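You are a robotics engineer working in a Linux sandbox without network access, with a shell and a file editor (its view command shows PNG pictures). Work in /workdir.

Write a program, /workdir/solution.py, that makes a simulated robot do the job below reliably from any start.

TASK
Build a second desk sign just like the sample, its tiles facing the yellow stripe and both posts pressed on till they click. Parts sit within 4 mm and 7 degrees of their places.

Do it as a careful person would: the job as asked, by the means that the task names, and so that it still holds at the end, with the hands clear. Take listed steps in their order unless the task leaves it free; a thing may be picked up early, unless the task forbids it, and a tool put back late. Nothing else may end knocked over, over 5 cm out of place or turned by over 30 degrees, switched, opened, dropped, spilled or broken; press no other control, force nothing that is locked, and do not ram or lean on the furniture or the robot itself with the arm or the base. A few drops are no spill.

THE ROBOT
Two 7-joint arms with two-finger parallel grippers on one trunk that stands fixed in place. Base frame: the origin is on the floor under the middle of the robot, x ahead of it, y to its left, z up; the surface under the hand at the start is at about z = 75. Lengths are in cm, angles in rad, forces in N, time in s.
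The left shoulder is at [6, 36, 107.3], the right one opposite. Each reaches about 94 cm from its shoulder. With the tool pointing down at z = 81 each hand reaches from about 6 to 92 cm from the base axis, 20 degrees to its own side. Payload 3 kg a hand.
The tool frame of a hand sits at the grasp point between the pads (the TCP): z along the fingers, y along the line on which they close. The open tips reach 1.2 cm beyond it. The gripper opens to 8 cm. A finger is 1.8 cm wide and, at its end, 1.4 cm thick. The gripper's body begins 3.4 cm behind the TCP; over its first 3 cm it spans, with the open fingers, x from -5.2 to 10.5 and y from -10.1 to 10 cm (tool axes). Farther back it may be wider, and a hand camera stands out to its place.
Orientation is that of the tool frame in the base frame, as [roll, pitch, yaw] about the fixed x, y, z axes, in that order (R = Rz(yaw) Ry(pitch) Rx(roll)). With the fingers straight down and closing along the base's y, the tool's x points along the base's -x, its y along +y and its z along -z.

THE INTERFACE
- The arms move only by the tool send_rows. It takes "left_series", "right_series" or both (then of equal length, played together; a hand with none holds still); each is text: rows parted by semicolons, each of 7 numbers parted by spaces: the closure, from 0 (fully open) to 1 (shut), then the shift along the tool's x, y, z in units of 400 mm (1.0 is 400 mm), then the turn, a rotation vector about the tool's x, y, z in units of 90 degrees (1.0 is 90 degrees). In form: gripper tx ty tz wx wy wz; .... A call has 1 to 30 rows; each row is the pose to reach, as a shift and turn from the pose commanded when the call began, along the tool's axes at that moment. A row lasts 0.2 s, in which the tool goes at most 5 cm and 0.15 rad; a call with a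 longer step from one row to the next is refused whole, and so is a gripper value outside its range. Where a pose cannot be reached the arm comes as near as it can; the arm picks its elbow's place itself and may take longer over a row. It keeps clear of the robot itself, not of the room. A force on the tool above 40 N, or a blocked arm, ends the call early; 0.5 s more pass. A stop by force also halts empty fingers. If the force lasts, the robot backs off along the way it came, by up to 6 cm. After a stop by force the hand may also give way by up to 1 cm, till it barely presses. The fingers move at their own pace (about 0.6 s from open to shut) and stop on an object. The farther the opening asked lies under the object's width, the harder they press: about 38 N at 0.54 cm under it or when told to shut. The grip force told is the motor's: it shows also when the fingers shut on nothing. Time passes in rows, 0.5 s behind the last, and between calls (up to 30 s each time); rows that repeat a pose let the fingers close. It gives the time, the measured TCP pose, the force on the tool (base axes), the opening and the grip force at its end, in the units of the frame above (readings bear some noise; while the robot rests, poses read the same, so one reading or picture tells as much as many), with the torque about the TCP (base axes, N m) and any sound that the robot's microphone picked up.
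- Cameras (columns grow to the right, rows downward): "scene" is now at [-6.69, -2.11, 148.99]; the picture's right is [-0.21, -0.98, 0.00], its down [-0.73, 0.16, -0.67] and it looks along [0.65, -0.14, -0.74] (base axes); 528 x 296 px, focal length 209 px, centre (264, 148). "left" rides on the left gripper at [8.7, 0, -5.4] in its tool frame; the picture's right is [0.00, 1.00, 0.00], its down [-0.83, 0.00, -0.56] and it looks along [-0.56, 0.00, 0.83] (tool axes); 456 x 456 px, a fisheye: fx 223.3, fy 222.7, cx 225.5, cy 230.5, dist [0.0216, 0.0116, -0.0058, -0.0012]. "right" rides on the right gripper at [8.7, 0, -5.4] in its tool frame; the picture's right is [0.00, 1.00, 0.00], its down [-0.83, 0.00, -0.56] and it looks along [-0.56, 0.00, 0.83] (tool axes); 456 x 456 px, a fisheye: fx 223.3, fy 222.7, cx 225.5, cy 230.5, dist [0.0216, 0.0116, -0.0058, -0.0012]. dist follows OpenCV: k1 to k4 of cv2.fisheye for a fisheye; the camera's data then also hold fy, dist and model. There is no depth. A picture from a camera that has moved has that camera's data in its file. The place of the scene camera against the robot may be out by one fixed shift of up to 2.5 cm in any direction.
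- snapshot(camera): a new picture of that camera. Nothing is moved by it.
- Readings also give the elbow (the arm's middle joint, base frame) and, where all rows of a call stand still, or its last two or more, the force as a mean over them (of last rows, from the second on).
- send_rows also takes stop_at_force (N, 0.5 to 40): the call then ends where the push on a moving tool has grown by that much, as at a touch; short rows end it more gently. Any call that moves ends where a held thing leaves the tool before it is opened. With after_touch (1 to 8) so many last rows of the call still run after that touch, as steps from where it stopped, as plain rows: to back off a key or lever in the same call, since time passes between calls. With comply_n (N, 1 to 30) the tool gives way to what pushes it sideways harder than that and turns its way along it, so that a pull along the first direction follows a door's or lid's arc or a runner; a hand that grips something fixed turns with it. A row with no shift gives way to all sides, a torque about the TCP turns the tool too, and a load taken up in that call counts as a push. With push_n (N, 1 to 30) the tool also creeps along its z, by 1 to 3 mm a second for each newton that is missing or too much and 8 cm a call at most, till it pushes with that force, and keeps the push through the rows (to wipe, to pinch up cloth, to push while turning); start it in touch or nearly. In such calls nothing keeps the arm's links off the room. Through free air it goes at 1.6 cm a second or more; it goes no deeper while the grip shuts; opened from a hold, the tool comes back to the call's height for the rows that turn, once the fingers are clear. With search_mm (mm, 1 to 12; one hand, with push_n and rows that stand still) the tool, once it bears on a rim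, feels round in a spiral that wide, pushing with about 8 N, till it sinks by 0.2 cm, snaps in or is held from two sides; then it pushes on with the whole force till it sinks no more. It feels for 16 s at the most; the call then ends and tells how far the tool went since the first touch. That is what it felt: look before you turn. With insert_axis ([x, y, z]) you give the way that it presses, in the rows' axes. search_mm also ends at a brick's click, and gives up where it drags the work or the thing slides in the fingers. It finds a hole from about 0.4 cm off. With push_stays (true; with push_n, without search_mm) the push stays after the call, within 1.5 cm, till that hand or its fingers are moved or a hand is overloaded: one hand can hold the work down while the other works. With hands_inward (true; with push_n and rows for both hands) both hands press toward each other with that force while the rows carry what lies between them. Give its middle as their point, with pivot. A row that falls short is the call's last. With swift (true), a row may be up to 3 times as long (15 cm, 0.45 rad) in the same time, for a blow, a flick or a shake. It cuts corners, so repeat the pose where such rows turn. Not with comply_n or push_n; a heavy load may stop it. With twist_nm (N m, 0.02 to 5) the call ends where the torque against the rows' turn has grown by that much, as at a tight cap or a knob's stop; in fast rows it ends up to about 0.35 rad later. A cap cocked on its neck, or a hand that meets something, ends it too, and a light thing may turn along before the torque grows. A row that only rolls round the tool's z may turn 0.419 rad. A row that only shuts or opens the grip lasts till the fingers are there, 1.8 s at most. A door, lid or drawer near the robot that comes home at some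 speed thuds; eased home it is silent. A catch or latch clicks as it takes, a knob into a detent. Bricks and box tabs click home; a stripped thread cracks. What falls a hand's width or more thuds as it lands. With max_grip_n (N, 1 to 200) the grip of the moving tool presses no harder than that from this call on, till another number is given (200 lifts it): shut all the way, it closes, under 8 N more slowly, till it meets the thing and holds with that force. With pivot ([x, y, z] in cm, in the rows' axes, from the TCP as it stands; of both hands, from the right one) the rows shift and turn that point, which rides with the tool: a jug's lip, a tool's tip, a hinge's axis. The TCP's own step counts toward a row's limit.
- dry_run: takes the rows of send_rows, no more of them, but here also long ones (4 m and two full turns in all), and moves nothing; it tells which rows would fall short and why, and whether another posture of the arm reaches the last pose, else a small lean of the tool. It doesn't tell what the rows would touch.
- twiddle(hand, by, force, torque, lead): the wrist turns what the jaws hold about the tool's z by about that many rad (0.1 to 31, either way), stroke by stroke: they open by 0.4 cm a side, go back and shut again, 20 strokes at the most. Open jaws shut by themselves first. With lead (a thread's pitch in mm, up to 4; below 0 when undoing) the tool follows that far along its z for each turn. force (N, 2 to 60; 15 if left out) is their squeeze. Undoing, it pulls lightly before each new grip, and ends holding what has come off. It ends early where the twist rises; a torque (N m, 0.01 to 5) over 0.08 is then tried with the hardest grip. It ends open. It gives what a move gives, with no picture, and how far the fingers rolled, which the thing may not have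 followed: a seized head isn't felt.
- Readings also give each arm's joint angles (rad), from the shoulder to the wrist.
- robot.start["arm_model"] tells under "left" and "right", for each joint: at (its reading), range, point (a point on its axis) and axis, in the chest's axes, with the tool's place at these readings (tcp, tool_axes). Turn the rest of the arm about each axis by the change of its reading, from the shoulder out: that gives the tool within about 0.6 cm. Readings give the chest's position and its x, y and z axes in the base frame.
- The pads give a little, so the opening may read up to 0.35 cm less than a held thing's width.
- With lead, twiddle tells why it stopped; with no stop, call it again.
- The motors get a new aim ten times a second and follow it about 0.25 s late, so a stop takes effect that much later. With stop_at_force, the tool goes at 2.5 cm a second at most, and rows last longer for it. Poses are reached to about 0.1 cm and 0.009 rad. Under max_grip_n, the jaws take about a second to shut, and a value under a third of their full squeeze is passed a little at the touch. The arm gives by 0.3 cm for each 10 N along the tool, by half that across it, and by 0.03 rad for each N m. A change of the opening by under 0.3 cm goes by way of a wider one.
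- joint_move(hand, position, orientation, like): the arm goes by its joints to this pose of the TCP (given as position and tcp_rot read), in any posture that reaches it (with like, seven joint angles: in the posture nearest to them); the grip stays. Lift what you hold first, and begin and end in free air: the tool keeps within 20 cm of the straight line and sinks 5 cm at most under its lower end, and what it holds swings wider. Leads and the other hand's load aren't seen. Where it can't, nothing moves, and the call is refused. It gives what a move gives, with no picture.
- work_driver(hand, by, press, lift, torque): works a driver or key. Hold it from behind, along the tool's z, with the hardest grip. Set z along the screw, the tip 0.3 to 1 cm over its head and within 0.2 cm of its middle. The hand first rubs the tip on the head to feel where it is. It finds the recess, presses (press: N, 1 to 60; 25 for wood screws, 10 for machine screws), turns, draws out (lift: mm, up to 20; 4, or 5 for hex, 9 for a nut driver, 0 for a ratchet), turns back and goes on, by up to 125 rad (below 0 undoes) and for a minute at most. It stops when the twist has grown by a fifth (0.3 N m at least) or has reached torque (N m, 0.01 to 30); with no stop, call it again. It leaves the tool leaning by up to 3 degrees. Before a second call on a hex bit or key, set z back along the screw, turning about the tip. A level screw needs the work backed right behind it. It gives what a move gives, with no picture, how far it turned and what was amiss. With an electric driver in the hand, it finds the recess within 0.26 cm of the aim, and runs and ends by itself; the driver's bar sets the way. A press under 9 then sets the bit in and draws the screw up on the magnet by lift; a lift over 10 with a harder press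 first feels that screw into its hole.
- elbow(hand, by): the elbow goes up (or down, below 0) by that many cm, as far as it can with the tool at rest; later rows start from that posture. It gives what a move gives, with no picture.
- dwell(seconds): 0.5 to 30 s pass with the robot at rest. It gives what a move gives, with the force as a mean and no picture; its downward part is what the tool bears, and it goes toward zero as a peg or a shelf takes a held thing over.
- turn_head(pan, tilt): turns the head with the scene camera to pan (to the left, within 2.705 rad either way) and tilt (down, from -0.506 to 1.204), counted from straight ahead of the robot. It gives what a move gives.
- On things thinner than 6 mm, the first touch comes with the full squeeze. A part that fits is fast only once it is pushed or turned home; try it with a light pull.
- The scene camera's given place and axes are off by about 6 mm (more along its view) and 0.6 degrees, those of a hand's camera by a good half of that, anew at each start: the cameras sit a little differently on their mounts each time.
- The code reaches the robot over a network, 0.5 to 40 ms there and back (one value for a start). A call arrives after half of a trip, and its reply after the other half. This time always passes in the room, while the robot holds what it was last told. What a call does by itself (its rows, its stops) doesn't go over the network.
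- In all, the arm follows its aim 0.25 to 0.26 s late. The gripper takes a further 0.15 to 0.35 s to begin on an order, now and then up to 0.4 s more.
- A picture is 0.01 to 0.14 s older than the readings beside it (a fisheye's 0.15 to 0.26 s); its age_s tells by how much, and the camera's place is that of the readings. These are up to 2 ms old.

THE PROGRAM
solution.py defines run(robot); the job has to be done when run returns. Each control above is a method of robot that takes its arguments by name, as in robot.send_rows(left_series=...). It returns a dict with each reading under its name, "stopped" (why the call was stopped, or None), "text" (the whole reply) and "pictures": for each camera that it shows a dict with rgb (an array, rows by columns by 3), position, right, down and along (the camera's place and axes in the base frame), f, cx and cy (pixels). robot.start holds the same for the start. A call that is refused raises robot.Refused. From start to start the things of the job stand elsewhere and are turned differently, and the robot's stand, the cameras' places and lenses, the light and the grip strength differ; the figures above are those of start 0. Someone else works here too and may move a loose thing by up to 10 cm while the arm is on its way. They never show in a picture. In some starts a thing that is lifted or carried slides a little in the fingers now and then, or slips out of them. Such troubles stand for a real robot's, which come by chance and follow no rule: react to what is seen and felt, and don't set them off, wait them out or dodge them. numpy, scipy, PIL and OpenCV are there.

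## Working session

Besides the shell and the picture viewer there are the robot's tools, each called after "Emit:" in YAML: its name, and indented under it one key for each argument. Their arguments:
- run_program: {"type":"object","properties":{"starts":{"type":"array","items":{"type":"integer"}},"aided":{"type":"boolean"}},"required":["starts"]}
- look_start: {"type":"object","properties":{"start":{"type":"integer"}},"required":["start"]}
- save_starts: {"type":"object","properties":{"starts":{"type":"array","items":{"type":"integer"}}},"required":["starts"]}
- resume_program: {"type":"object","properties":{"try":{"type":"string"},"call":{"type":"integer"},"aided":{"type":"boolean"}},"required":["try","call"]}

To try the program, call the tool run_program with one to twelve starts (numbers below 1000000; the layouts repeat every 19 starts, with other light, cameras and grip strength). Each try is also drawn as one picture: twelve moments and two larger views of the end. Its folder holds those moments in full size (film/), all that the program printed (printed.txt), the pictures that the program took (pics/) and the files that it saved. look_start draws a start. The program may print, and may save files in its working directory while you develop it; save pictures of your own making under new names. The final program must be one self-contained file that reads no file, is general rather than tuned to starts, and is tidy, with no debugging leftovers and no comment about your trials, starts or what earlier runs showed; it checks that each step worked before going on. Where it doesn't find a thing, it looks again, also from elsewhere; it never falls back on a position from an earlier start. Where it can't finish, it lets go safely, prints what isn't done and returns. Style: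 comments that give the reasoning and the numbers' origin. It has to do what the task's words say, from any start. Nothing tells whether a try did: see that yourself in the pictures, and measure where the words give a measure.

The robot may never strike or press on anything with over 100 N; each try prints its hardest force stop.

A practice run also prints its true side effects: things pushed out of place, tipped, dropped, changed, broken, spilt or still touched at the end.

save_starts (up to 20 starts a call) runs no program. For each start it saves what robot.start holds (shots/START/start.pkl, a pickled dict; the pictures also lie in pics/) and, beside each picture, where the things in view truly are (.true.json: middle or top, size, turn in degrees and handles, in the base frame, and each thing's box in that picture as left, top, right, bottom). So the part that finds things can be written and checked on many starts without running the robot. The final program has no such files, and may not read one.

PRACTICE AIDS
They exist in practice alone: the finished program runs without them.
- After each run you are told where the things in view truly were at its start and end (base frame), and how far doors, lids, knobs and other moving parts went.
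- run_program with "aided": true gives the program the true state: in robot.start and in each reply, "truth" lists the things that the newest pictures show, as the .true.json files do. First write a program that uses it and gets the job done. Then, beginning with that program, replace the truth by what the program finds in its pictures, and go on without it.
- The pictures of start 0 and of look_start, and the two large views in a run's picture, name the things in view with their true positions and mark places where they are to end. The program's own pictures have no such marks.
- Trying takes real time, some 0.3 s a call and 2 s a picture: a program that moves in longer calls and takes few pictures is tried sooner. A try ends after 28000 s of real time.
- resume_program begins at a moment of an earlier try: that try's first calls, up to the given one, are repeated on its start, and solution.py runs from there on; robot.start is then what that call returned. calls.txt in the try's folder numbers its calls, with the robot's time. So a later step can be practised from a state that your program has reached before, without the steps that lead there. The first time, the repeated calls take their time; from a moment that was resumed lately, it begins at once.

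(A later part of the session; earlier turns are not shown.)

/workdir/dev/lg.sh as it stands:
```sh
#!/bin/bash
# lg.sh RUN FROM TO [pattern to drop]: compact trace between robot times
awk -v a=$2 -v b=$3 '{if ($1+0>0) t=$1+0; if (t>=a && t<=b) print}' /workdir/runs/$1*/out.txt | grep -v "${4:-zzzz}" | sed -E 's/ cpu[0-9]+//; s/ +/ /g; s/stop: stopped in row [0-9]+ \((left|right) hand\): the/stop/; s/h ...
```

Emit:
run_program:
  starts: [95,96,99,100,104,105,106,107,109,110,111,112]
  aided: true

```text
start 95: the program ran to its end; ended at 1028 s after 610 calls; force stops 0; side effects: sg arrow is still touched; sg eight is still touched; picture: runs/017_start95/film.png
truly, at the start (base frame, cm): sign foot middle [59.7, -15.8, 76.5], turned -84.0 degrees; number eight tile middle [55.9, 23.5, 79.0], turned -79.0 degrees; number two tile middle [58.4, 10.5, 79.0], turned -79.0 degrees; arrow tile middle [64.2, 25.1, 79.0], turned -79.0 degrees; number four tile middle [65.4, 18.6, 79.0], turned -79.0 degrees; top rail middle [60.6, -40.4, 77.0], turned 144.0 degrees; sign post middle [68.7, -13.1, 77.7], turned -90.0 degrees; sign post middle [51.9, -21.8, 77.7], turned 152.0 degrees; number three tile middle [57.2, 17.0, 79.0], turned -79.0 degrees; post holder middle [57.3, -35.4, 76.0], turned -94.0 degrees; tile holder middle [61.3, 17.8, 76.1], turned -79.0 degrees; number six tile middle [66.7, 12.1, 79.0], turned -79.0 degrees; sample sign middle [81.3, -38.0, 80.2], turned -69.0 degrees; clear tape roll middle [80.1, -22.2, 75.6], turned -90.0 degrees; empty tape core middle [82.2, -6.7, 78.7], turned 100.0 degrees; tape spindle middle [82.2, -6.3, 78.7], turned 90.0 degrees
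truly, at the end (base frame, cm): sign foot middle [59.7, -15.8, 76.5], turned -84.0 degrees; number eight tile middle [59.9, -18.1, 78.8], turned -84.0 degrees; number two tile middle [59.0, -9.1, 78.8], turned -84.0 degrees; arrow tile middle [67.6, -14.2, 78.4], turned -90.0 degrees; number four tile middle [59.4, -13.5, 78.8], turned -84.0 degrees; top rail middle [60.6, -40.4, 77.0], turned 144.0 degrees; sign post middle [58.7, -6.0, 79.8], turned -110.0 degrees; sign post middle [60.7, -25.6, 79.8], turned 82.0 degrees; tape end middle [77.7, -22.1, 75.6], slid to 0.0 (shut 0.0, open 9.0); clear tape roll middle [80.1, -22.2, 75.6], turned -90.0 degrees; tape dispenser middle [81.2, -6.3, 77.6], turned -90.0 degrees; empty tape core middle [82.2, -6.7, 78.7], turned 100.0 degrees; post holder middle [57.3, -35.4, 76.0], turned -94.0 degrees; sample sign middle [81.3, -38.0, 80.2], turned -69.0 degrees; number six tile middle [66.7, 12.1, 79.0], turned -79.0 degrees; network cable middle [96.1, 1.5, 74.5]
truly, parts that move: front right aerial turns from 0 (shut) to -75 (open) degrees: -16.2 at the start, -16.2 to -16.2 on the way, -16.2 at the end; front left aerial turns from 0 (shut) to 75 (open) degrees: 63.7 at the start, 63.7 to 63.7 on the way, 63.7 at the end; left aerial turns from 0 (shut) to -75 (open) degrees: -11.8 at the start, -11.8 to -11.8 on the way, -11.8 at the end; stapler arm turns from 0 (shut) to 9 (open) degrees: -0 at the start, -0 to -0 on the way, -0 at the end; right aerial turns from 0 (shut) to -75 (open) degrees: -5.1 at the start, -5.1 to -5.1 on the way, -5.1 at the end; router power button slides from 0 (shut) to 2 (open) mm: -0 at the start, -0 to -0 on the way, -0 at the end; tape end slides from 0 (shut) to 90 (open) mm: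 0 at the start, 0 to 0 on the way, 0 at the end; pairing button slides from 0 (shut) to 2 (open) mm: -0 at the start, -0 to -0 on the way, -0 at the end
EXCEPTION EXCEPTION
EXCEPTION           ^^^^^^^^^^^^^^^^^^^^^^^^^^^^^^^^^^^^^^
RuntimeError: repeats: Looking again: the tile met no desk to rest on.

start 96: the program ran to its end; ended at 1068 s after 620 calls; force stops 0; side effects: none; picture: runs/017_start96/film.png
truly, at the start (base frame, cm): sign foot middle [62.6, 8.3, 76.5], turned -161.0 degrees; number eight tile middle [67.2, 36.2, 79.0], turned -88.0 degrees; number two tile middle [67.6, 23.0, 79.0], turned -88.0 degrees; arrow tile middle [75.6, 36.5, 79.0], turned -88.0 degrees; number four tile middle [75.8, 29.9, 79.0], turned -88.0 degrees; top rail middle [82.5, -21.0, 76.1], turned -85.0 degrees; sign post middle [84.1, 5.0, 77.7], turned -26.0 degrees; sign post middle [71.5, -3.6, 77.7], turned -95.0 degrees; number three tile middle [67.4, 29.6, 79.0], turned -88.0 degrees; tile holder middle [71.6, 29.7, 76.1], turned -88.0 degrees; number six tile middle [76.0, 23.3, 79.0], turned -88.0 degrees; post holder middle [68.5, -20.0, 76.0], turned -90.0 degrees
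truly, at the end (base frame, cm): sign foot middle [62.6, 8.3, 76.5], turned -161.0 degrees; number eight tile middle [60.6, 7.6, 78.8], turned -161.0 degrees; number two tile middle [69.0, 10.6, 78.8], turned -161.0 degrees; arrow tile middle [56.4, 6.2, 78.8], turned -161.0 degrees; number four tile middle [64.8, 9.1, 78.8], turned -161.0 degrees; top rail middle [85.9, -14.8, 76.1], turned -81.0 degrees; sign post middle [71.9, 11.6, 79.8], turned -56.0 degrees; sign post middle [53.3, 5.1, 79.8], turned -135.0 degrees; clear tape roll middle [90.1, -7.2, 75.6], turned -90.0 degrees; sample sign middle [92.5, -23.9, 80.2], turned -106.0 degrees; post holder middle [68.5, -20.0, 76.0], turned -90.0 degrees; empty tape core middle [92.2, 8.3, 78.7], turned 100.0 degrees; tape spindle middle [92.2, 8.7, 78.7], turned 90.0 degrees; tape dispenser middle [91.2, 8.7, 77.6], turned -90.0 degrees; number three tile middle [67.3, 29.6, 79.0], turned -88.0 degrees; tile holder middle [71.5, 29.7, 76.1], turned -88.0 degrees
truly, parts that move: front right aerial turns from 0 (shut) to -75 (open) degrees: -16.2 at the start, -16.2 to -16.2 on the way, -16.2 at the end; stapler arm turns from 0 (shut) to 9 (open) degrees: -0 at the start, -0 to -0 on the way, -0 at the end; tape end slides from 0 (shut) to 90 (open) mm: 0 at the start, 0 to 0 on the way, 0 at the end; right aerial turns from 0 (shut) to -75 (open) degrees: -5.1 at the start, -5.1 to -5.1 on the way, -5.1 at the end; router power button slides from 0 (shut) to 2 (open) mm: -0 at the start, -0 to -0 on the way, -0 at the end
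EXCEPTION EXCEPTION
EXCEPTION ^^^^^^^^^^^^^^^^^^^^^^^
RuntimeError: repeats: Looking again: there is no way to bring the part for 'rail' to its seat.

start 99: the program ran to its end; ended at 884 s after 586 calls; force stops 0; side effects: none; picture: runs/017_start99/film.png
truly, at the start (base frame, cm): sign foot middle [57.8, 0.6, 76.5], turned 155.0 degrees; number eight tile middle [59.0, 38.2, 79.0], turned -87.0 degrees; number two tile middle [59.7, 25.1, 79.0], turned -87.0 degrees; arrow tile middle [67.4, 38.7, 79.0], turned -87.0 degrees; number four tile middle [67.7, 32.1, 79.0], turned -87.0 degrees; top rail middle [68.5, -27.7, 76.8], turned 81.0 degrees; sign post middle [72.7, 1.2, 77.7], turned 113.0 degrees; sign post middle [48.7, -19.4, 78.9], turned 125.0 degrees; number three tile middle [59.3, 31.6, 79.0], turned -87.0 degrees; tile holder middle [63.5, 31.9, 76.1], turned -87.0 degrees; post holder middle [59.5, -19.9, 76.0], turned -86.0 degrees; number six tile middle [68.1, 25.5, 79.0], turned -87.0 degrees; clear tape roll middle [80.1, -7.2, 75.6], turned -90.0 degrees; empty tape core middle [82.2, 8.3, 78.7], turned 100.0 degrees; tape spindle middle [82.2, 8.7, 78.7], turned 90.0 degrees; front right aerial middle [87.0, 45.3, 82.0], turned to -16.2 degrees (shut 0.0, open -75.0)
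truly, at the end (base frame, cm): sign foot middle [57.7, 0.5, 76.5], turned 155.0 degrees; number eight tile middle [55.8, 1.4, 78.8], turned 155.0 degrees; number two tile middle [63.8, -2.4, 78.8], turned 155.0 degrees; arrow tile middle [51.7, 3.3, 78.8], turned 155.0 degrees; number four tile middle [59.8, -0.5, 78.8], turned 155.0 degrees; top rail middle [57.7, 0.5, 81.6], turned 155.0 degrees; sign post middle [66.6, -3.7, 79.8], turned 85.0 degrees; sign post middle [48.8, 4.7, 79.8], turned 103.0 degrees; stapler arm middle [53.1, -65.1, 79.1], turned to -0.0 degrees (shut 0.0, open 9.0); front right aerial middle [87.0, 45.3, 82.0], turned to -16.2 degrees (shut 0.0, open -75.0); highlighter middle [69.0, -65.0, 75.9], turned -10.0 degrees; tile holder middle [63.5, 31.9, 76.1], turned -87.0 degrees; stapler middle [53.0, -65.0, 76.6], turned -20.0 degrees; sticky note middle [94.0, 56.5, 81.4], turned -88.0 degrees; pen middle [63.0, -75.0, 75.5], turned -65.0 degrees; right aerial middle [95.8, 41.2, 82.4], turned to -5.1 degrees (shut 0.0, open -75.0)
truly, parts that move: front right aerial turns from 0 (shut) to -75 (open) degrees: -16.2 at the start, -16.2 to -16.2 on the way, -16.2 at the end; stapler arm turns from 0 (shut) to 9 (open) degrees: -0 at the start, -0 to -0 on the way, -0 at the end; right aerial turns from 0 (shut) to -75 (open) degrees: -5.1 at the start, -5.1 to -5.1 on the way, -5.1 at the end; tape end slides from 0 (shut) to 90 (open) mm: 0 at the start, 0 to 0 on the way, 0 at the end; pairing button slides from 0 (shut) to 2 (open) mm: -0 at the start, -0 to -0 on the way, -0 at the end
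The sign is built.

start 100: the program ran to its end; ended at 705 s after 468 calls; force stops 0; side effects: none; picture: runs/017_start100/film.png
truly, at the start (base frame, cm): sign foot middle [59.6, 5.0, 76.5], turned -101.0 degrees; number eight tile middle [56.0, 44.4, 79.0], turned -94.0 degrees; number two tile middle [55.2, 31.2, 79.0], turned -94.0 degrees; arrow tile middle [64.4, 43.9, 79.0], turned -94.0 degrees; number four tile middle [64.0, 37.3, 79.0], turned -94.0 degrees; top rail middle [55.9, -24.9, 76.6], turned 54.0 degrees; sign post middle [65.5, -11.2, 78.9], turned 161.0 degrees; sign post middle [51.5, 17.7, 77.7], turned 176.0 degrees; number three tile middle [55.6, 37.8, 79.0], turned -94.0 degrees; tile holder middle [59.8, 37.6, 76.1], turned -94.0 degrees; number six tile middle [63.6, 30.7, 79.0], turned -94.0 degrees; post holder middle [59.5, -14.6, 76.0], turned -90.0 degrees; front right aerial middle [87.0, 50.3, 82.0], turned to -16.2 degrees (shut 0.0, open -75.0)
truly, at the end (base frame, cm): sign foot middle [59.6, 4.9, 76.5], turned -101.0 degrees; number eight tile middle [59.2, 2.9, 78.8], turned -102.0 degrees; number two tile middle [61.0, 11.6, 78.8], turned -101.0 degrees; arrow tile middle [58.3, -1.6, 78.8], turned -101.0 degrees; number four tile middle [60.0, 7.2, 78.8], turned -101.0 degrees; top rail middle [59.6, 5.0, 81.6], turned 79.0 degrees; sign post middle [57.7, -4.7, 79.8], turned 128.0 degrees; sign post middle [61.6, 14.6, 79.8], turned 110.0 degrees; number three tile middle [55.6, 37.8, 79.0], turned -93.0 degrees; stapler arm middle [53.1, -60.0, 79.1], turned to -0.0 degrees (shut 0.0, open 9.0); highlighter middle [69.0, -60.0, 75.9], turned -10.0 degrees; tile holder middle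 [59.8, 37.6, 76.1], turned -93.0 degrees; front right aerial middle [87.0, 50.3, 82.0], turned to -16.2 degrees (shut 0.0, open -75.0); number six tile middle [63.6, 30.7, 79.0], turned -93.0 degrees; stapler middle [53.0, -60.0, 76.6], turned -20.0 degrees; pen middle [63.0, -70.0, 75.5], turned -65.0 degrees
truly, parts that move: front right aerial turns from 0 (shut) to -75 (open) degrees: -16.2 at the start, -16.2 to -16.2 on the way, -16.2 at the end; right aerial turns from 0 (shut) to -75 (open) degrees: -5.1 at the start, -5.1 to -5.1 on the way, -5.1 at the end; stapler arm turns from 0 (shut) to 9 (open) degrees: -0 at the start, -0 to -0 on the way, -0 at the end; tape end slides from 0 (shut) to 90 (open) mm: 0 at the start, 0 to 0 on the way, 0 at the end
The sign is built.

start 104: the program ran to its end; ended at 619 s after 413 calls; force stops 0; side effects: none; picture: runs/017_start104/film.png
truly, at the start (base frame, cm): sign foot middle [57.0, 5.4, 76.5], turned -100.0 degrees; number eight tile middle [60.6, 40.2, 79.0], turned -88.0 degrees; number two tile middle [61.0, 27.0, 79.0], turned -88.0 degrees; arrow tile middle [69.0, 40.5, 79.0], turned -88.0 degrees; number four tile middle [69.2, 33.9, 79.0], turned -88.0 degrees; top rail middle [64.8, -20.7, 77.0], turned 65.0 degrees; sign post middle [74.3, 12.2, 77.7], turned -161.0 degrees; sign post middle [49.6, -12.2, 77.7], turned -68.0 degrees; post holder middle [65.6, -19.8, 76.0], turned -93.0 degrees; number three tile middle [60.8, 33.6, 79.0], turned -88.0 degrees; tile holder middle [65.0, 33.7, 76.1], turned -88.0 degrees; number six tile middle [69.4, 27.3, 79.0], turned -88.0 degrees; clear tape roll middle [85.1, -7.2, 75.6], turned -90.0 degrees; sample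 sign middle [89.7, -23.2, 80.2], turned -53.0 degrees; empty tape core middle [87.2, 8.3, 78.7], turned 100.0 degrees; tape dispenser middle [86.2, 8.7, 77.6], turned -90.0 degrees
truly, at the end (base frame, cm): sign foot middle [57.0, 5.4, 76.5], turned -100.0 degrees; number eight tile middle [56.7, 3.3, 78.8], turned -100.0 degrees; number two tile middle [58.1, 12.0, 78.8], turned -99.0 degrees; arrow tile middle [55.9, -1.1, 78.8], turned -99.0 degrees; number four tile middle [57.4, 7.7, 78.8], turned -99.0 degrees; top rail middle [57.0, 5.5, 81.6], turned 81.0 degrees; sign post middle [58.6, 15.1, 79.8], turned 163.0 degrees; sign post middle [55.4, -4.3, 79.8], turned -91.0 degrees; number three tile middle [60.8, 33.7, 79.0], turned -89.0 degrees; stapler arm middle [58.1, -65.1, 79.1], turned to -0.0 degrees (shut 0.0, open 9.0); tile holder middle [65.0, 33.7, 76.1], turned -89.0 degrees; stapler middle [58.0, -65.0, 76.6], turned -20.0 degrees; highlighter middle [74.0, -65.0, 75.9], turned -10.0 degrees; number six tile middle [69.4, 27.2, 79.0], turned -89.0 degrees; front right aerial middle [92.0, 45.3, 82.0], turned to -16.2 degrees (shut 0.0, open -75.0); network plug middle [92.6, 52.9, 77.9], turned -99.0 degrees
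truly, parts that move: front right aerial turns from 0 (shut) to -75 (open) degrees: -16.2 at the start, -16.2 to -16.2 on the way, -16.2 at the end; pairing button slides from 0 (shut) to 2 (open) mm: -0 at the start, -0 to -0 on the way, -0 at the end; stapler arm turns from 0 (shut) to 9 (open) degrees: -0 at the start, -0 to -0 on the way, -0 at the end; wi-fi button slides from 0 (shut) to 2 (open) mm: -0 at the start, -0 to -0 on the way, -0 at the end; tape end slides from 0 (shut) to 90 (open) mm: 0 at the start, 0 to 0 on the way, 0 at the end; right aerial turns from 0 (shut) to -75 (open) degrees: -5.1 at the start, -5.1 to -5.1 on the way, -5.1 at the end
The sign is built.

start 105: the program ran to its end; ended at 889 s after 570 calls; force stops 0; side effects: none; picture: runs/017_start105/film.png
truly, at the start (base frame, cm): sign foot middle [79.6, 6.1, 76.5], turned -136.0 degrees; number eight tile middle [69.8, 38.7, 79.0], turned -79.0 degrees; number two tile middle [72.4, 25.7, 79.0], turned -79.0 degrees; arrow tile middle [78.0, 40.3, 79.0], turned -79.0 degrees; number four tile middle [79.3, 33.8, 79.0], turned -79.0 degrees; top rail middle [66.6, -13.6, 77.0], turned 166.0 degrees; sign post middle [72.0, -31.8, 77.7], turned 68.0 degrees; sign post middle [88.3, -12.9, 77.7], turned 24.0 degrees; post holder middle [71.7, -15.2, 76.0], turned -90.0 degrees; number three tile middle [71.1, 32.2, 79.0], turned -79.0 degrees; tile holder middle [75.2, 33.0, 76.1], turned -79.0 degrees; number six tile middle [80.6, 27.4, 79.0], turned -79.0 degrees; clear tape roll middle [95.1, -7.2, 75.6], turned -90.0 degrees; sample sign middle [97.3, -28.6, 80.2], turned -124.0 degrees
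truly, at the end (base frame, cm): sign foot middle [79.5, 6.2, 76.5], turned -136.0 degrees; number eight tile middle [78.0, 4.7, 78.8], turned -136.0 degrees; number two tile middle [84.4, 10.8, 78.8], turned -136.0 degrees; arrow tile middle [74.7, 1.6, 78.8], turned -136.0 degrees; number four tile middle [81.2, 7.7, 78.8], turned -136.0 degrees; top rail middle [79.4, 6.2, 81.6], turned -136.0 degrees; sign post middle [72.4, -0.6, 79.8], turned 53.0 degrees; sign post middle [86.6, 13.0, 79.8], turned 6.0 degrees; stapler arm middle [68.1, -65.0, 79.1], turned to -0.0 degrees (shut 0.0, open 9.0); number three tile middle [71.0, 32.2, 79.0], turned -79.0 degrees; stapler middle [68.0, -65.0, 76.6], turned -20.0 degrees; tile holder middle [75.1, 33.0, 76.1], turned -79.0 degrees; highlighter middle [84.0, -65.0, 75.9], turned -10.0 degrees; number six tile middle [80.6, 27.4, 79.0], turned -79.0 degrees; pen middle [78.0, -75.0, 75.5], turned -65.0 degrees; front right aerial middle [102.0, 45.3, 82.0], turned to -16.2 degrees (shut 0.0, open -75.0)
truly, parts that move: front right aerial turns from 0 (shut) to -75 (open) degrees: -16.2 at the start, -16.2 to -16.2 on the way, -16.2 at the end; stapler arm turns from 0 (shut) to 9 (open) degrees: -0 at the start, -0 to -0 on the way, -0 at the end; tape end slides from 0 (shut) to 90 (open) mm: 0 at the start, 0 to 0 on the way, 0 at the end; cable flap turns from 0 (shut) to 100 (open) degrees: 27 at the start, 27 to 27 on the way, 27 at the end; right aerial turns from 0 (shut) to -75 (open) degrees: -5.1 at the start, -5.1 to -5.1 on the way, -5.1 at the end; pairing button slides from 0 (shut) to 2 (open) mm: -0 at the start, -0 to -0 on the way, -0 at the end
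The sign is built.

start 106: the program ran to its end; ended at 938 s after 593 calls; force stops 0; side effects: sg rail is still touched; picture: runs/017_start106/film.png
truly, at the start (base frame, cm): sign foot middle [56.8, -0.3, 76.5], turned 108.0 degrees; number eight tile middle [58.5, 31.1, 79.0], turned -86.0 degrees; number two tile middle [59.4, 17.9, 79.0], turned -86.0 degrees; arrow tile middle [66.8, 31.7, 79.0], turned -86.0 degrees; number four tile middle [67.3, 25.1, 79.0], turned -86.0 degrees; top rail middle [66.3, -11.7, 76.5], turned 91.0 degrees; sign post middle [70.8, -11.5, 77.7], turned -151.0 degrees; sign post middle [59.0, -16.6, 77.7], turned -127.0 degrees; number three tile middle [58.9, 24.5, 79.0], turned -86.0 degrees; tile holder middle [63.1, 24.8, 76.1], turned -86.0 degrees; post holder middle [58.5, -25.0, 76.0], turned -90.0 degrees; number six tile middle [67.7, 18.5, 79.0], turned -86.0 degrees; clear tape roll middle [80.1, -12.2, 75.6], turned -90.0 degrees; front right aerial middle [87.0, 40.3, 82.0], turned to -16.2 degrees (shut 0.0, open -75.0); sample sign middle [79.7, -35.4, 80.2], turned -81.0 degrees
truly, at the end (base frame, cm): sign foot middle [56.8, -0.3, 76.5], turned 108.0 degrees; number eight tile middle [56.2, 1.7, 78.8], turned 108.0 degrees; number two tile middle [58.9, -6.7, 78.8], turned 108.0 degrees; arrow tile middle [54.7, 6.1, 78.8], turned 108.0 degrees; number four tile middle [57.5, -2.5, 78.8], turned 108.0 degrees; top rail middle [62.3, 6.6, 86.1], turned 108.0 degrees; sign post middle [53.7, 9.1, 79.8], turned -163.0 degrees; sign post middle [59.9, -9.6, 79.8], turned -149.0 degrees; number six tile middle [67.8, 18.5, 79.0], turned -86.0 degrees; number three tile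 middle [59.0, 24.5, 79.0], turned -86.0 degrees; tape spindle middle [82.2, 3.7, 78.7], turned 90.0 degrees; tape dispenser middle [81.2, 3.7, 77.6], turned -90.0 degrees; empty tape core middle [82.2, 3.4, 78.7], turned 100.0 degrees; tile holder middle [63.1, 24.8, 76.1], turned -86.0 degrees; clear tape roll middle [80.1, -12.2, 75.6], turned -90.0 degrees; front right aerial middle [87.0, 40.3, 82.0], turned to -16.2 degrees (shut 0.0, open -75.0)
truly, parts that move: front right aerial turns from 0 (shut) to -75 (open) degrees: -16.2 at the start, -16.2 to -16.2 on the way, -16.2 at the end; right aerial turns from 0 (shut) to -75 (open) degrees: -5.1 at the start, -5.1 to -5.1 on the way, -5.1 at the end; stapler arm turns from 0 (shut) to 9 (open) degrees: -0 at the start, -0 to -0 on the way, -0 at the end; tape end slides from 0 (shut) to 90 (open) mm: 0 at the start, 0 to 0 on the way, 0 at the end; wi-fi button slides from 0 (shut) to 2 (open) mm: -0 at the start, -0 to -0 on the way, -0 at the end; router power button slides from 0 (shut) to 2 (open) mm: -0 at the start, -0 to -0 on the way, -0 at the end; pairing button slides from 0 (shut) to 2 (open) mm: -0 at the start, -0 to -0 on the way, -0 at the end; front left aerial turns from 0 (shut) to 75 (open) degrees: 63.7 at the start, 63.7 to 63.7 on the way, 63.7 at the end
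EXCEPTION EXCEPTION
EXCEPTION         ^^^^^^^^^^^^^^^^^^^^^^^^^^^^^^^^^^^^^^
RuntimeError: repeats: Looking again: the foot is not where it was seen.

start 107: the program ran to its end; ended at 766 s after 504 calls; force stops 0; side effects: none; picture: runs/017_start107/film.png
truly, at the start (base frame, cm): sign foot middle [60.7, -17.8, 76.5], turned -23.0 degrees; number eight tile middle [59.0, 22.1, 79.0], turned -79.0 degrees; number two tile middle [61.4, 9.1, 79.0], turned -79.0 degrees; arrow tile middle [67.2, 23.6, 79.0], turned -79.0 degrees; number four tile middle [68.4, 17.1, 79.0], turned -79.0 degrees; top rail middle [64.4, -38.0, 77.0], turned 59.0 degrees; sign post middle [75.8, -25.5, 77.7], turned 62.0 degrees; sign post middle [64.8, -5.8, 77.7], turned 120.0 degrees; number three tile middle [60.2, 15.6, 79.0], turned -79.0 degrees; post holder middle [61.4, -34.7, 76.0], turned -87.0 degrees; number six tile middle [69.6, 10.7, 79.0], turned -79.0 degrees; tile holder middle [64.3, 16.4, 76.1], turned -79.0 degrees; front right aerial middle [92.0, 30.3, 82.0], turned to -16.2 degrees (shut 0.0, open -75.0); network plug middle [92.6, 37.9, 77.9], turned -99.0 degrees; sample sign middle [82.8, -45.7, 80.2], turned -105.0 degrees; right aerial middle [100.8, 26.2, 82.4], turned to -5.1 degrees (shut 0.0, open -75.0)
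truly, at the end (base frame, cm): sign foot middle [60.6, -17.8, 76.5], turned -23.0 degrees; number eight tile middle [62.5, -18.6, 78.8], turned -23.0 degrees; number two tile middle [54.4, -15.1, 78.8], turned -23.0 degrees; arrow tile middle [66.7, -20.4, 78.8], turned -23.0 degrees; number four tile middle [58.5, -16.8, 78.8], turned -23.0 degrees; top rail middle [60.6, -17.8, 81.6], turned -23.0 degrees; sign post middle [69.7, -21.7, 79.8], turned 45.0 degrees; sign post middle [51.6, -13.9, 79.8], turned 103.0 degrees; sample sign middle [82.8, -45.7, 80.2], turned -105.0 degrees; post holder middle [61.4, -34.7, 76.0], turned -87.0 degrees; router power plug middle [94.8, 47.3, 77.7], turned -99.0 degrees; stapler arm middle [58.1, -80.0, 79.1], turned to -0.0 degrees (shut 0.0, open 9.0); network plug middle [92.6, 37.9, 77.9], turned -99.0 degrees; front right aerial middle [92.0, 30.3, 82.0], turned to -16.2 degrees (shut 0.0, open -75.0); sticky note middle [99.0, 41.6, 81.4], turned -88.0 degrees; stapler middle [58.0, -80.0, 76.6], turned -20.0 degrees
truly, parts that move: front right aerial turns from 0 (shut) to -75 (open) degrees: -16.2 at the start, -16.2 to -16.2 on the way, -16.2 at the end; right aerial turns from 0 (shut) to -75 (open) degrees: -5.1 at the start, -5.1 to -5.1 on the way, -5.1 at the end; front left aerial turns from 0 (shut) to 75 (open) degrees: 63.7 at the start, 63.7 to 63.7 on the way, 63.7 at the end; stapler arm turns from 0 (shut) to 9 (open) degrees: -0 at the start, -0 to -0 on the way, -0 at the end; router power button slides from 0 (shut) to 2 (open) mm: -0 at the start, -0 to -0 on the way, -0 at the end; tape end slides from 0 (shut) to 90 (open) mm: 0 at the start, 0 to 0 on the way, 0 at the end; cable flap turns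 from 0 (shut) to 100 (open) degrees: 27 at the start, 27 to 27 on the way, 27 at the end
The sign is built.

start 109: the program ran to its end; ended at 675 s after 453 calls; force stops 0; side effects: none; picture: runs/017_start109/film.png
truly, at the start (base frame, cm): sign foot middle [61.3, 1.2, 76.5], turned 160.0 degrees; number eight tile middle [58.3, 32.3, 79.0], turned -97.0 degrees; number two tile middle [56.7, 19.2, 79.0], turned -97.0 degrees; arrow tile middle [66.7, 31.3, 79.0], turned -97.0 degrees; number four tile middle [65.9, 24.8, 79.0], turned -97.0 degrees; top rail middle [67.5, -23.6, 76.1], turned 76.0 degrees; sign post middle [44.7, -10.2, 77.7], turned -54.0 degrees; sign post middle [53.2, -36.0, 77.7], turned -164.0 degrees; number three tile middle [57.5, 25.8, 79.0], turned -97.0 degrees; number six tile middle [65.1, 18.2, 79.0], turned -97.0 degrees; tile holder middle [61.7, 25.3, 76.1], turned -97.0 degrees; post holder middle [53.5, -22.7, 76.0], turned -91.0 degrees; sample sign middle [84.1, -28.8, 80.2], turned -83.0 degrees; clear tape roll middle [80.1, -12.2, 75.6], turned -90.0 degrees
truly, at the end (base frame, cm): sign foot middle [61.3, 1.1, 76.5], turned 160.0 degrees; number eight tile middle [59.3, 1.9, 78.8], turned 160.0 degrees; number two tile middle [67.7, -1.2, 78.8], turned 160.0 degrees; arrow tile middle [55.1, 3.4, 78.8], turned 160.0 degrees; number four tile middle [63.5, 0.4, 78.8], turned 160.0 degrees; top rail middle [61.4, 1.1, 81.6], turned 160.0 degrees; sign post middle [70.6, -2.2, 79.8], turned -70.0 degrees; sign post middle [52.1, 4.5, 79.8], turned -171.0 degrees; front right aerial middle [87.0, 40.3, 82.0], turned to -16.2 degrees (shut 0.0, open -75.0); stapler arm middle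 [53.1, -70.1, 79.1], turned to -0.0 degrees (shut 0.0, open 9.0); highlighter middle [69.0, -70.0, 75.9], turned -10.0 degrees; number three tile middle [57.5, 25.8, 79.0], turned -97.0 degrees; stapler middle [53.0, -70.0, 76.6], turned -20.0 degrees; tile holder middle [61.7, 25.3, 76.1], turned -97.0 degrees; sample sign middle [84.1, -28.8, 80.2], turned -83.0 degrees; right aerial middle [95.8, 36.2, 82.4], turned to -5.1 degrees (shut 0.0, open -75.0)
truly, parts that move: front right aerial turns from 0 (shut) to -75 (open) degrees: -16.2 at the start, -16.2 to -16.2 on the way, -16.2 at the end; stapler arm turns from 0 (shut) to 9 (open) degrees: -0 at the start, -0 to -0 on the way, -0 at the end; right aerial turns from 0 (shut) to -75 (open) degrees: -5.1 at the start, -5.1 to -5.1 on the way, -5.1 at the end; wi-fi button slides from 0 (shut) to 2 (open) mm: -0 at the start, -0 to -0 on the way, -0 at the end; router power button slides from 0 (shut) to 2 (open) mm: -0 at the start, -0 to -0 on the way, -0 at the end; tape end slides from 0 (shut) to 90 (open) mm: 0 at the start, 0 to 0 on the way, 0 at the end; cable flap turns from 0 (shut) to 100 (open) degrees: 27 at the start, 27 to 27 on the way, 27 at the end; pairing button slides from 0 (shut) to 2 (open) mm: -0 at the start, -0 to -0 on the way, -0 at the end
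The sign is built.

start 110: the program ran to its end; ended at 1207 s after 753 calls; force stops 0; side effects: none; picture: runs/017_start110/film.png
truly, at the start (base frame, cm): sign foot middle [57.5, -10.9, 76.5], turned 86.0 degrees; number eight tile middle [49.5, 29.5, 79.0], turned -85.0 degrees; number two tile middle [50.8, 16.4, 79.0], turned -85.0 degrees; arrow tile middle [57.9, 30.3, 79.0], turned -85.0 degrees; number four tile middle [58.5, 23.7, 79.0], turned -85.0 degrees; top rail middle [66.7, -11.2, 75.8], turned 79.0 degrees; sign post middle [45.7, -14.8, 77.7], turned 166.0 degrees; sign post middle [39.9, 1.9, 77.7], turned 137.0 degrees; number six tile middle [59.1, 17.2, 79.0], turned -85.0 degrees; post holder middle [53.5, -30.0, 76.0], turned -90.0 degrees; number three tile middle [50.1, 22.9, 79.0], turned -85.0 degrees; front right aerial middle [82.0, 35.3, 82.0], turned to -16.2 degrees (shut 0.0, open -75.0); tile holder middle [54.3, 23.3, 76.1], turned -85.0 degrees; right aerial middle [90.8, 31.2, 82.4], turned to -5.1 degrees (shut 0.0, open -75.0); network plug middle [82.6, 42.9, 77.9], turned -99.0 degrees; sample sign middle [76.4, -32.9, 80.2], turned -81.0 degrees
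truly, at the end (base frame, cm): sign foot middle [57.5, -10.9, 76.5], turned 86.0 degrees; number eight tile middle [57.6, -8.8, 78.8], turned 86.0 degrees; number two tile middle [57.0, -17.5, 78.8], turned 86.0 degrees; arrow tile middle [58.0, -4.2, 78.8], turned 86.0 degrees; number four tile middle [57.3, -13.1, 78.8], turned 86.0 degrees; top rail middle [57.5, -10.9, 81.6], turned 86.0 degrees; sign post middle [56.7, -20.7, 79.8], turned 132.0 degrees; sign post middle [58.2, -1.0, 79.8], turned 124.0 degrees; front right aerial middle [82.0, 35.3, 82.0], turned to -16.2 degrees (shut 0.0, open -75.0); network plug middle [82.6, 42.9, 77.9], turned -99.0 degrees; router power plug middle [84.8, 52.3, 77.7], turned -99.0 degrees; router power button middle [85.1, 49.4, 77.9], slid to -0.0 (shut 0.0, open 0.2); sample sign middle [76.4, -32.9, 80.2], turned -81.0 degrees; sticky note middle [89.0, 46.5, 81.4], turned -88.0 degrees; wi-fi button middle [88.2, 40.5, 81.4], slid to -0.0 (shut 0.0, open 0.2); pairing button middle [87.7, 37.8, 81.4], slid to -0.0 (shut 0.0, open 0.2)
truly, parts that move: front right aerial turns from 0 (shut) to -75 (open) degrees: -16.2 at the start, -16.2 to -16.2 on the way, -16.2 at the end; right aerial turns from 0 (shut) to -75 (open) degrees: -5.1 at the start, -5.1 to -5.1 on the way, -5.1 at the end; front left aerial turns from 0 (shut) to 75 (open) degrees: 63.7 at the start, 63.7 to 63.7 on the way, 63.7 at the end; left aerial turns from 0 (shut) to -75 (open) degrees: -11.8 at the start, -11.8 to -11.8 on the way, -11.8 at the end; rear right aerial turns from 0 (shut) to 75 (open) degrees: 8.5 at the start, 8.5 to 8.5 on the way, 8.5 at the end; tape end slides from 0 (shut) to 90 (open) mm: 0 at the start, 0 to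 0 on the way, 0 at the end; router power button slides from 0 (shut) to 2 (open) mm: -0 at the start, -0 to -0 on the way, -0 at the end; wi-fi button slides from 0 (shut) to 2 (open) mm: -0 at the start, -0 to -0 on the way, -0 at the end
The sign is built.

start 111: the program ran to its end; ended at 1588 s after 908 calls; force stops 0; side effects: none; picture: runs/017_start111/film.png
truly, at the start (base frame, cm): sign foot middle [50.3, -10.3, 76.5], turned -12.0 degrees; number eight tile middle [51.1, 35.6, 79.0], turned -98.0 degrees; number two tile middle [49.3, 22.5, 79.0], turned -98.0 degrees; arrow tile middle [59.4, 34.4, 79.0], turned -98.0 degrees; number four tile middle [58.5, 27.9, 79.0], turned -98.0 degrees; top rail middle [56.1, -27.7, 77.8], turned -4.0 degrees; sign post middle [62.5, 4.0, 77.7], turned -54.0 degrees; sign post middle [61.7, -24.4, 78.9], turned 43.0 degrees; number six tile middle [57.6, 21.4, 79.0], turned -98.0 degrees; number three tile middle [50.2, 29.1, 79.0], turned -98.0 degrees; tile holder middle [54.4, 28.5, 76.1], turned -98.0 degrees; post holder middle [56.2, -24.9, 76.0], turned -94.0 degrees; sample sign middle [76.2, -28.8, 80.2], turned -77.0 degrees; clear tape roll middle [75.1, -12.2, 75.6], turned -90.0 degrees; empty tape core middle [77.2, 3.3, 78.7], turned 100.0 degrees; tape spindle middle [77.2, 3.7, 78.7], turned 90.0 degrees
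truly, at the end (base frame, cm): sign foot middle [50.2, -10.3, 76.5], turned -12.0 degrees; number eight tile middle [52.3, -10.8, 78.8], turned -12.0 degrees; number two tile middle [43.6, -8.9, 78.8], turned -12.0 degrees; arrow tile middle [56.8, -11.8, 78.8], turned -12.0 degrees; number four tile middle [47.9, -9.9, 78.8], turned -12.0 degrees; top rail middle [50.2, -10.3, 81.6], turned -12.0 degrees; sign post middle [40.6, -8.3, 79.8], turned -64.0 degrees; sign post middle [59.9, -12.4, 79.8], turned 35.0 degrees; front right aerial middle [82.0, 40.3, 82.0], turned to -16.2 degrees (shut 0.0, open -75.0); sticky note middle [89.0, 51.5, 81.4], turned -88.0 degrees; highlighter middle [64.0, -70.0, 75.9], turned -10.0 degrees; sample sign middle [76.2, -28.8, 80.2], turned -77.0 degrees; stapler arm middle [48.1, -70.1, 79.1], turned to -0.0 degrees (shut 0.0, open 9.0); right aerial middle [90.8, 36.2, 82.4], turned to -5.1 degrees (shut 0.0, open -75.0); front left aerial middle [88.2, 65.4, 79.9], turned to 63.7 degrees (shut 0.0, open 75.0); tile holder middle [54.4, 28.5, 76.1], turned -98.0 degrees
truly, parts that move: front right aerial turns from 0 (shut) to -75 (open) degrees: -16.2 at the start, -16.2 to -16.2 on the way, -16.2 at the end; stapler arm turns from 0 (shut) to 9 (open) degrees: -0 at the start, -0 to -0 on the way, -0 at the end; right aerial turns from 0 (shut) to -75 (open) degrees: -5.1 at the start, -5.1 to -5.1 on the way, -5.1 at the end; rear right aerial turns from 0 (shut) to 75 (open) degrees: 8.5 at the start, 8.5 to 8.5 on the way, 8.5 at the end; tape end slides from 0 (shut) to 90 (open) mm: 0 at the start, 0 to 0 on the way, 0 at the end; pairing button slides from 0 (shut) to 2 (open) mm: -0 at the start, -0 to -0 on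 the way, -0 at the end; router power button slides from 0 (shut) to 2 (open) mm: -0 at the start, -0 to -0 on the way, -0 at the end; front left aerial turns from 0 (shut) to 75 (open) degrees: 63.7 at the start, 63.7 to 63.7 on the way, 63.7 at the end
The sign is built.

start 112: the program ran to its end; ended at 939 s after 559 calls; force stops 0; side effects: none; picture: runs/017_start112/film.png
truly, at the start (base frame, cm): sign foot middle [69.8, -4.5, 76.5], turned -127.0 degrees; number eight tile middle [68.3, 29.6, 79.0], turned -104.0 degrees; number two tile middle [65.2, 16.7, 79.0], turned -104.0 degrees; arrow tile middle [76.5, 27.6, 79.0], turned -104.0 degrees; number four tile middle [74.9, 21.2, 79.0], turned -104.0 degrees; top rail middle [65.2, -42.4, 76.5], turned -42.0 degrees; sign post middle [56.2, -24.1, 77.7], turned -87.0 degrees; sign post middle [60.3, -21.9, 75.8], turned 7.0 degrees; number three tile middle [66.8, 23.2, 79.0], turned -104.0 degrees; post holder middle [66.9, -30.3, 76.0], turned -89.0 degrees; number six tile middle [73.4, 14.8, 79.0], turned -104.0 degrees; tile holder middle [70.8, 22.2, 76.1], turned -104.0 degrees
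truly, at the end (base frame, cm): sign foot middle [69.8, -4.5, 76.5], turned -127.0 degrees; number eight tile middle [68.5, -6.1, 78.8], turned -127.0 degrees; number two tile middle [73.8, 0.9, 78.8], turned -127.0 degrees; arrow tile middle [65.8, -9.8, 78.8], turned -127.0 degrees; number four tile middle [71.2, -2.6, 78.8], turned -127.0 degrees; top rail middle [58.4, -45.4, 75.8], turned -56.0 degrees; sign post middle [63.8, -12.3, 79.8], turned -99.0 degrees; sign post middle [75.7, 3.4, 79.8], turned -17.0 degrees; post holder middle [66.9, -30.3, 76.0], turned -89.0 degrees; sample sign middle [93.1, -35.0, 80.2], turned -69.0 degrees; number three tile middle [66.8, 23.2, 79.0], turned -104.0 degrees; stapler arm middle [63.1, -75.1, 79.1], turned to -0.0 degrees (shut 0.0, open 9.0); tape end middle [87.7, -17.1, 75.6], slid to 0.0 (shut 0.0, open 9.0); stapler middle [63.0, -75.0, 76.6], turned -20.0 degrees; clear tape roll middle [90.1, -17.2, 75.6], turned -90.0 degrees; tile holder middle [70.8, 22.2, 76.1], turned -104.0 degrees
truly, parts that move: front right aerial turns from 0 (shut) to -75 (open) degrees: -16.2 at the start, -16.2 to -16.2 on the way, -16.2 at the end; stapler arm turns from 0 (shut) to 9 (open) degrees: -0 at the start, -0 to -0 on the way, -0 at the end; router power button slides from 0 (shut) to 2 (open) mm: -0 at the start, -0 to -0 on the way, -0 at the end; tape end slides from 0 (shut) to 90 (open) mm: 0 at the start, 0 to 0 on the way, 0 at the end; cable flap turns from 0 (shut) to 100 (open) degrees: 27 at the start, 27 to 27 on the way, 27 at the end; right aerial turns from 0 (shut) to -75 (open) degrees: -5.1 at the start, -5.1 to -5.1 on the way, -5.1 at the end; wi-fi button slides from 0 (shut) to 2 (open) mm: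 -0 at the start, -0 to -0 on the way, -0 at the end
EXCEPTION EXCEPTION
EXCEPTION       ^^^^^^^^^^^^^^^^^^^^^^^^^^^^^^^^^^^^^^
RuntimeError: repeats: Looking again: the part for 'rail' is not in sight.
```

```bash
cd /workdir/dev
cat sm.sh; ./sm.sh 017
```

```text
#!/bin/bash
# sm.sh RUNPREFIX: one-line-per-start summary
for d in /workdir/runs/$1_start*; do echo "$(basename $d | sed 's/.*start//'): $(tail -1 $d/out.txt | cut -c1-7) untw$(grep -c ' untwist [lr]' $d/out.txt) $(grep '!! TROUBLE' $d/out.txt | sed -E 's/ *!! TROUBLE (the )?/ /; s/^ *//; s/\.[0-9] +/ /' | cut -c1-42 | tr '\n' '|')"; done
100:  704.6  untw0 152 post has slid in the fingers|
104:  618.5  untw0 
105:  889.2  untw0 353 tile has slid in the fingers|704 fingers met something on their way dow|833 part jams on the way into its seat|
106:  938.4  untw0 36 sample and the foot are not both in sig|69 sample and the foot are not both in sig|643 foot is not where it was seen|742 foot is not where it was seen|839 foot is not where it was seen|938 foot is not where it was seen|
107:  766.2  untw0 205 post slipped out of the right hand|
109:  674.5  untw0 
110: 1206.8  untw0 303 what was taken for a tile bears no pri|499 tile has slid in the fingers|676 tile has slid in the fingers|856 tile has slid in the fingers|1027 foot is not where it was seen|1164 part jams on the way into its seat|
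111: 1588.2  untw3 303 tile slipped out of the right hand|645 tile slipped out of the left hand|906 tile slipped out of the left hand|1115 tile slipped out of the right hand|1397 rail slipped out of the right hand|
112:  938.7  untw0 600 fingers did not close on the rail as t|
95: 1027.5  untw1 201 post has slid in the fingers|300 post slipped out of the right hand|708 tile has slid in the fingers|894 tile slipped out of the left hand|1008 tile met no desk to rest on|1014 tile met no desk to rest on|1021 tile met no desk to rest on|1027 tile met no desk to rest on|
96: 1067.6  untw0 143 fingers met something on their way dow|333 post has slid in the fingers|751 there is no way to bring the part for |853 there is no way to bring the part for |955 there is no way to bring the part for |1067 there is no way to bring the part for|
99:  883.6  untw0 425 tile has slid in the fingers|679 part jams on the way into its seat|698 part jams on the way into its seat|718 part jams on the way into its seat|739 part jams on the way into its seat|739 rail does not come to rest on the post|
```

```bash
cd /workdir/dev; D='^ *tile\|^ *post\|^ *sample\|^ *foot\|^ *rail\|work_in\|enter\|end_off\|place_f\|free_h\|sits'; W=230 ./lg.sh 017_start95 880 1015 "$D" | head -20; echo; W=200 ./lg.sh 017_start96 110 260 "$D" | head -14;  W=200 ./lg.sh 017_start96 735 752 "$D"
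```

```text
 888.6 = pick opening 0.72
 894.3 * call 543 stop held thing left  [54.7 -12.23 89.46] F [0. 0.3 0.]
 894.3 !! TROUBLE the tile slipped out of the left hand
 900.2 survey 4
 937.0 = locate_foot P[59.72 -15.76 75.] y-83.8
 967.1 = search tile r16: tile@[53.58 -1.81 77.2] y-60 up[-1. -0. -0.] s0.78
 967.1 = survey 
 967.1 mount tile[tile 4]@[53.58 -1.81 77.2] y-60 up[-1. -0. -0.] s0.78 tile 4
 980.2 = search tile r2.5: tile@[53.6 -2.08 77.2] y153 up[-1. 0. 0.] s0.81
 980.2 = examine tile[tile 4]@[53.6 -1.85 77.2] y42 up[1. -0. -0.] s0.77 prints *0.93 0.46 0.46
 980.2 pick Move(put right S[53.56 -0.15 78.46] y91 p0.87 w0.8 o2.6 -> S[70.02 -18.76 79.5] y-269 p-0.70 c1.5)
 996.5 = pick opening 0.77
 996.5 put_down right P[70. -17.5 77.8] y-88.9
1008.2 !! TROUBLE the tile met no desk to rest on
1009.5 put_down right P[67.5 -17.5 77.8] y-88.9
1014.6 !! TROUBLE the tile met no desk to rest on

 124.4 = match_tiles 0.96/0.77 0.98/0.78 0.97/0.92 0.98/0.68
 124.4 = survey 
 135.3 = examine rail@[82.47 -20.93 76.1] y95 up[-0. 1. -0.] s0.69
 135.3 pick Move(put right S[82.13 -16.95 77.73] y95 p0.17 w1.6 o3.4 -> S[68.51 -7.84 77.73] y-175 p0.17 c11.5)
 143.2 !! TROUBLE the fingers met something on their way down
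 152.3 survey 1
 194.7 = locate_foot P[62.59 8.31 75.] y-160.9
 221.1 = search rail r16: rail@[86.02 -15.87 76.1] y99 up[0. 1. -0.] s0.43 | rail@[86.01 -15.85 76.1] y99 up[0. 1. -0.] s0.43
 221.1 = search rail r100: rail@[85.85 -14.78 76.1] y99 up[-0. 1. -0.] s0.79 | rail@[85.85 -14.78 76.1] y99 up[-0. 1. -0.] s0.79
 221.1 = survey 
 bump@[84.57 -16.68 77.22] y95 up[0. 0. 1.] s1.00
 bump@[79.79 -17.06 77.22] y95 up[0. 0. 1.] s1.00
 221.1 mount post@[84.21 4.94 76.8] y-9 up[0. 0. 1.] s0.97 left post
 258.1 = search post r2.5: post@[84.15 5.01 76.8] y-2 up[0. 0. 1.] s0.78
 751.1 = examine rail@[85.85 -14.79 76.1] y99 up[0. 1. 0.] s0.88
 751.1 !! TROUBLE there is no way to bring the part for 'rail' to its seat
```

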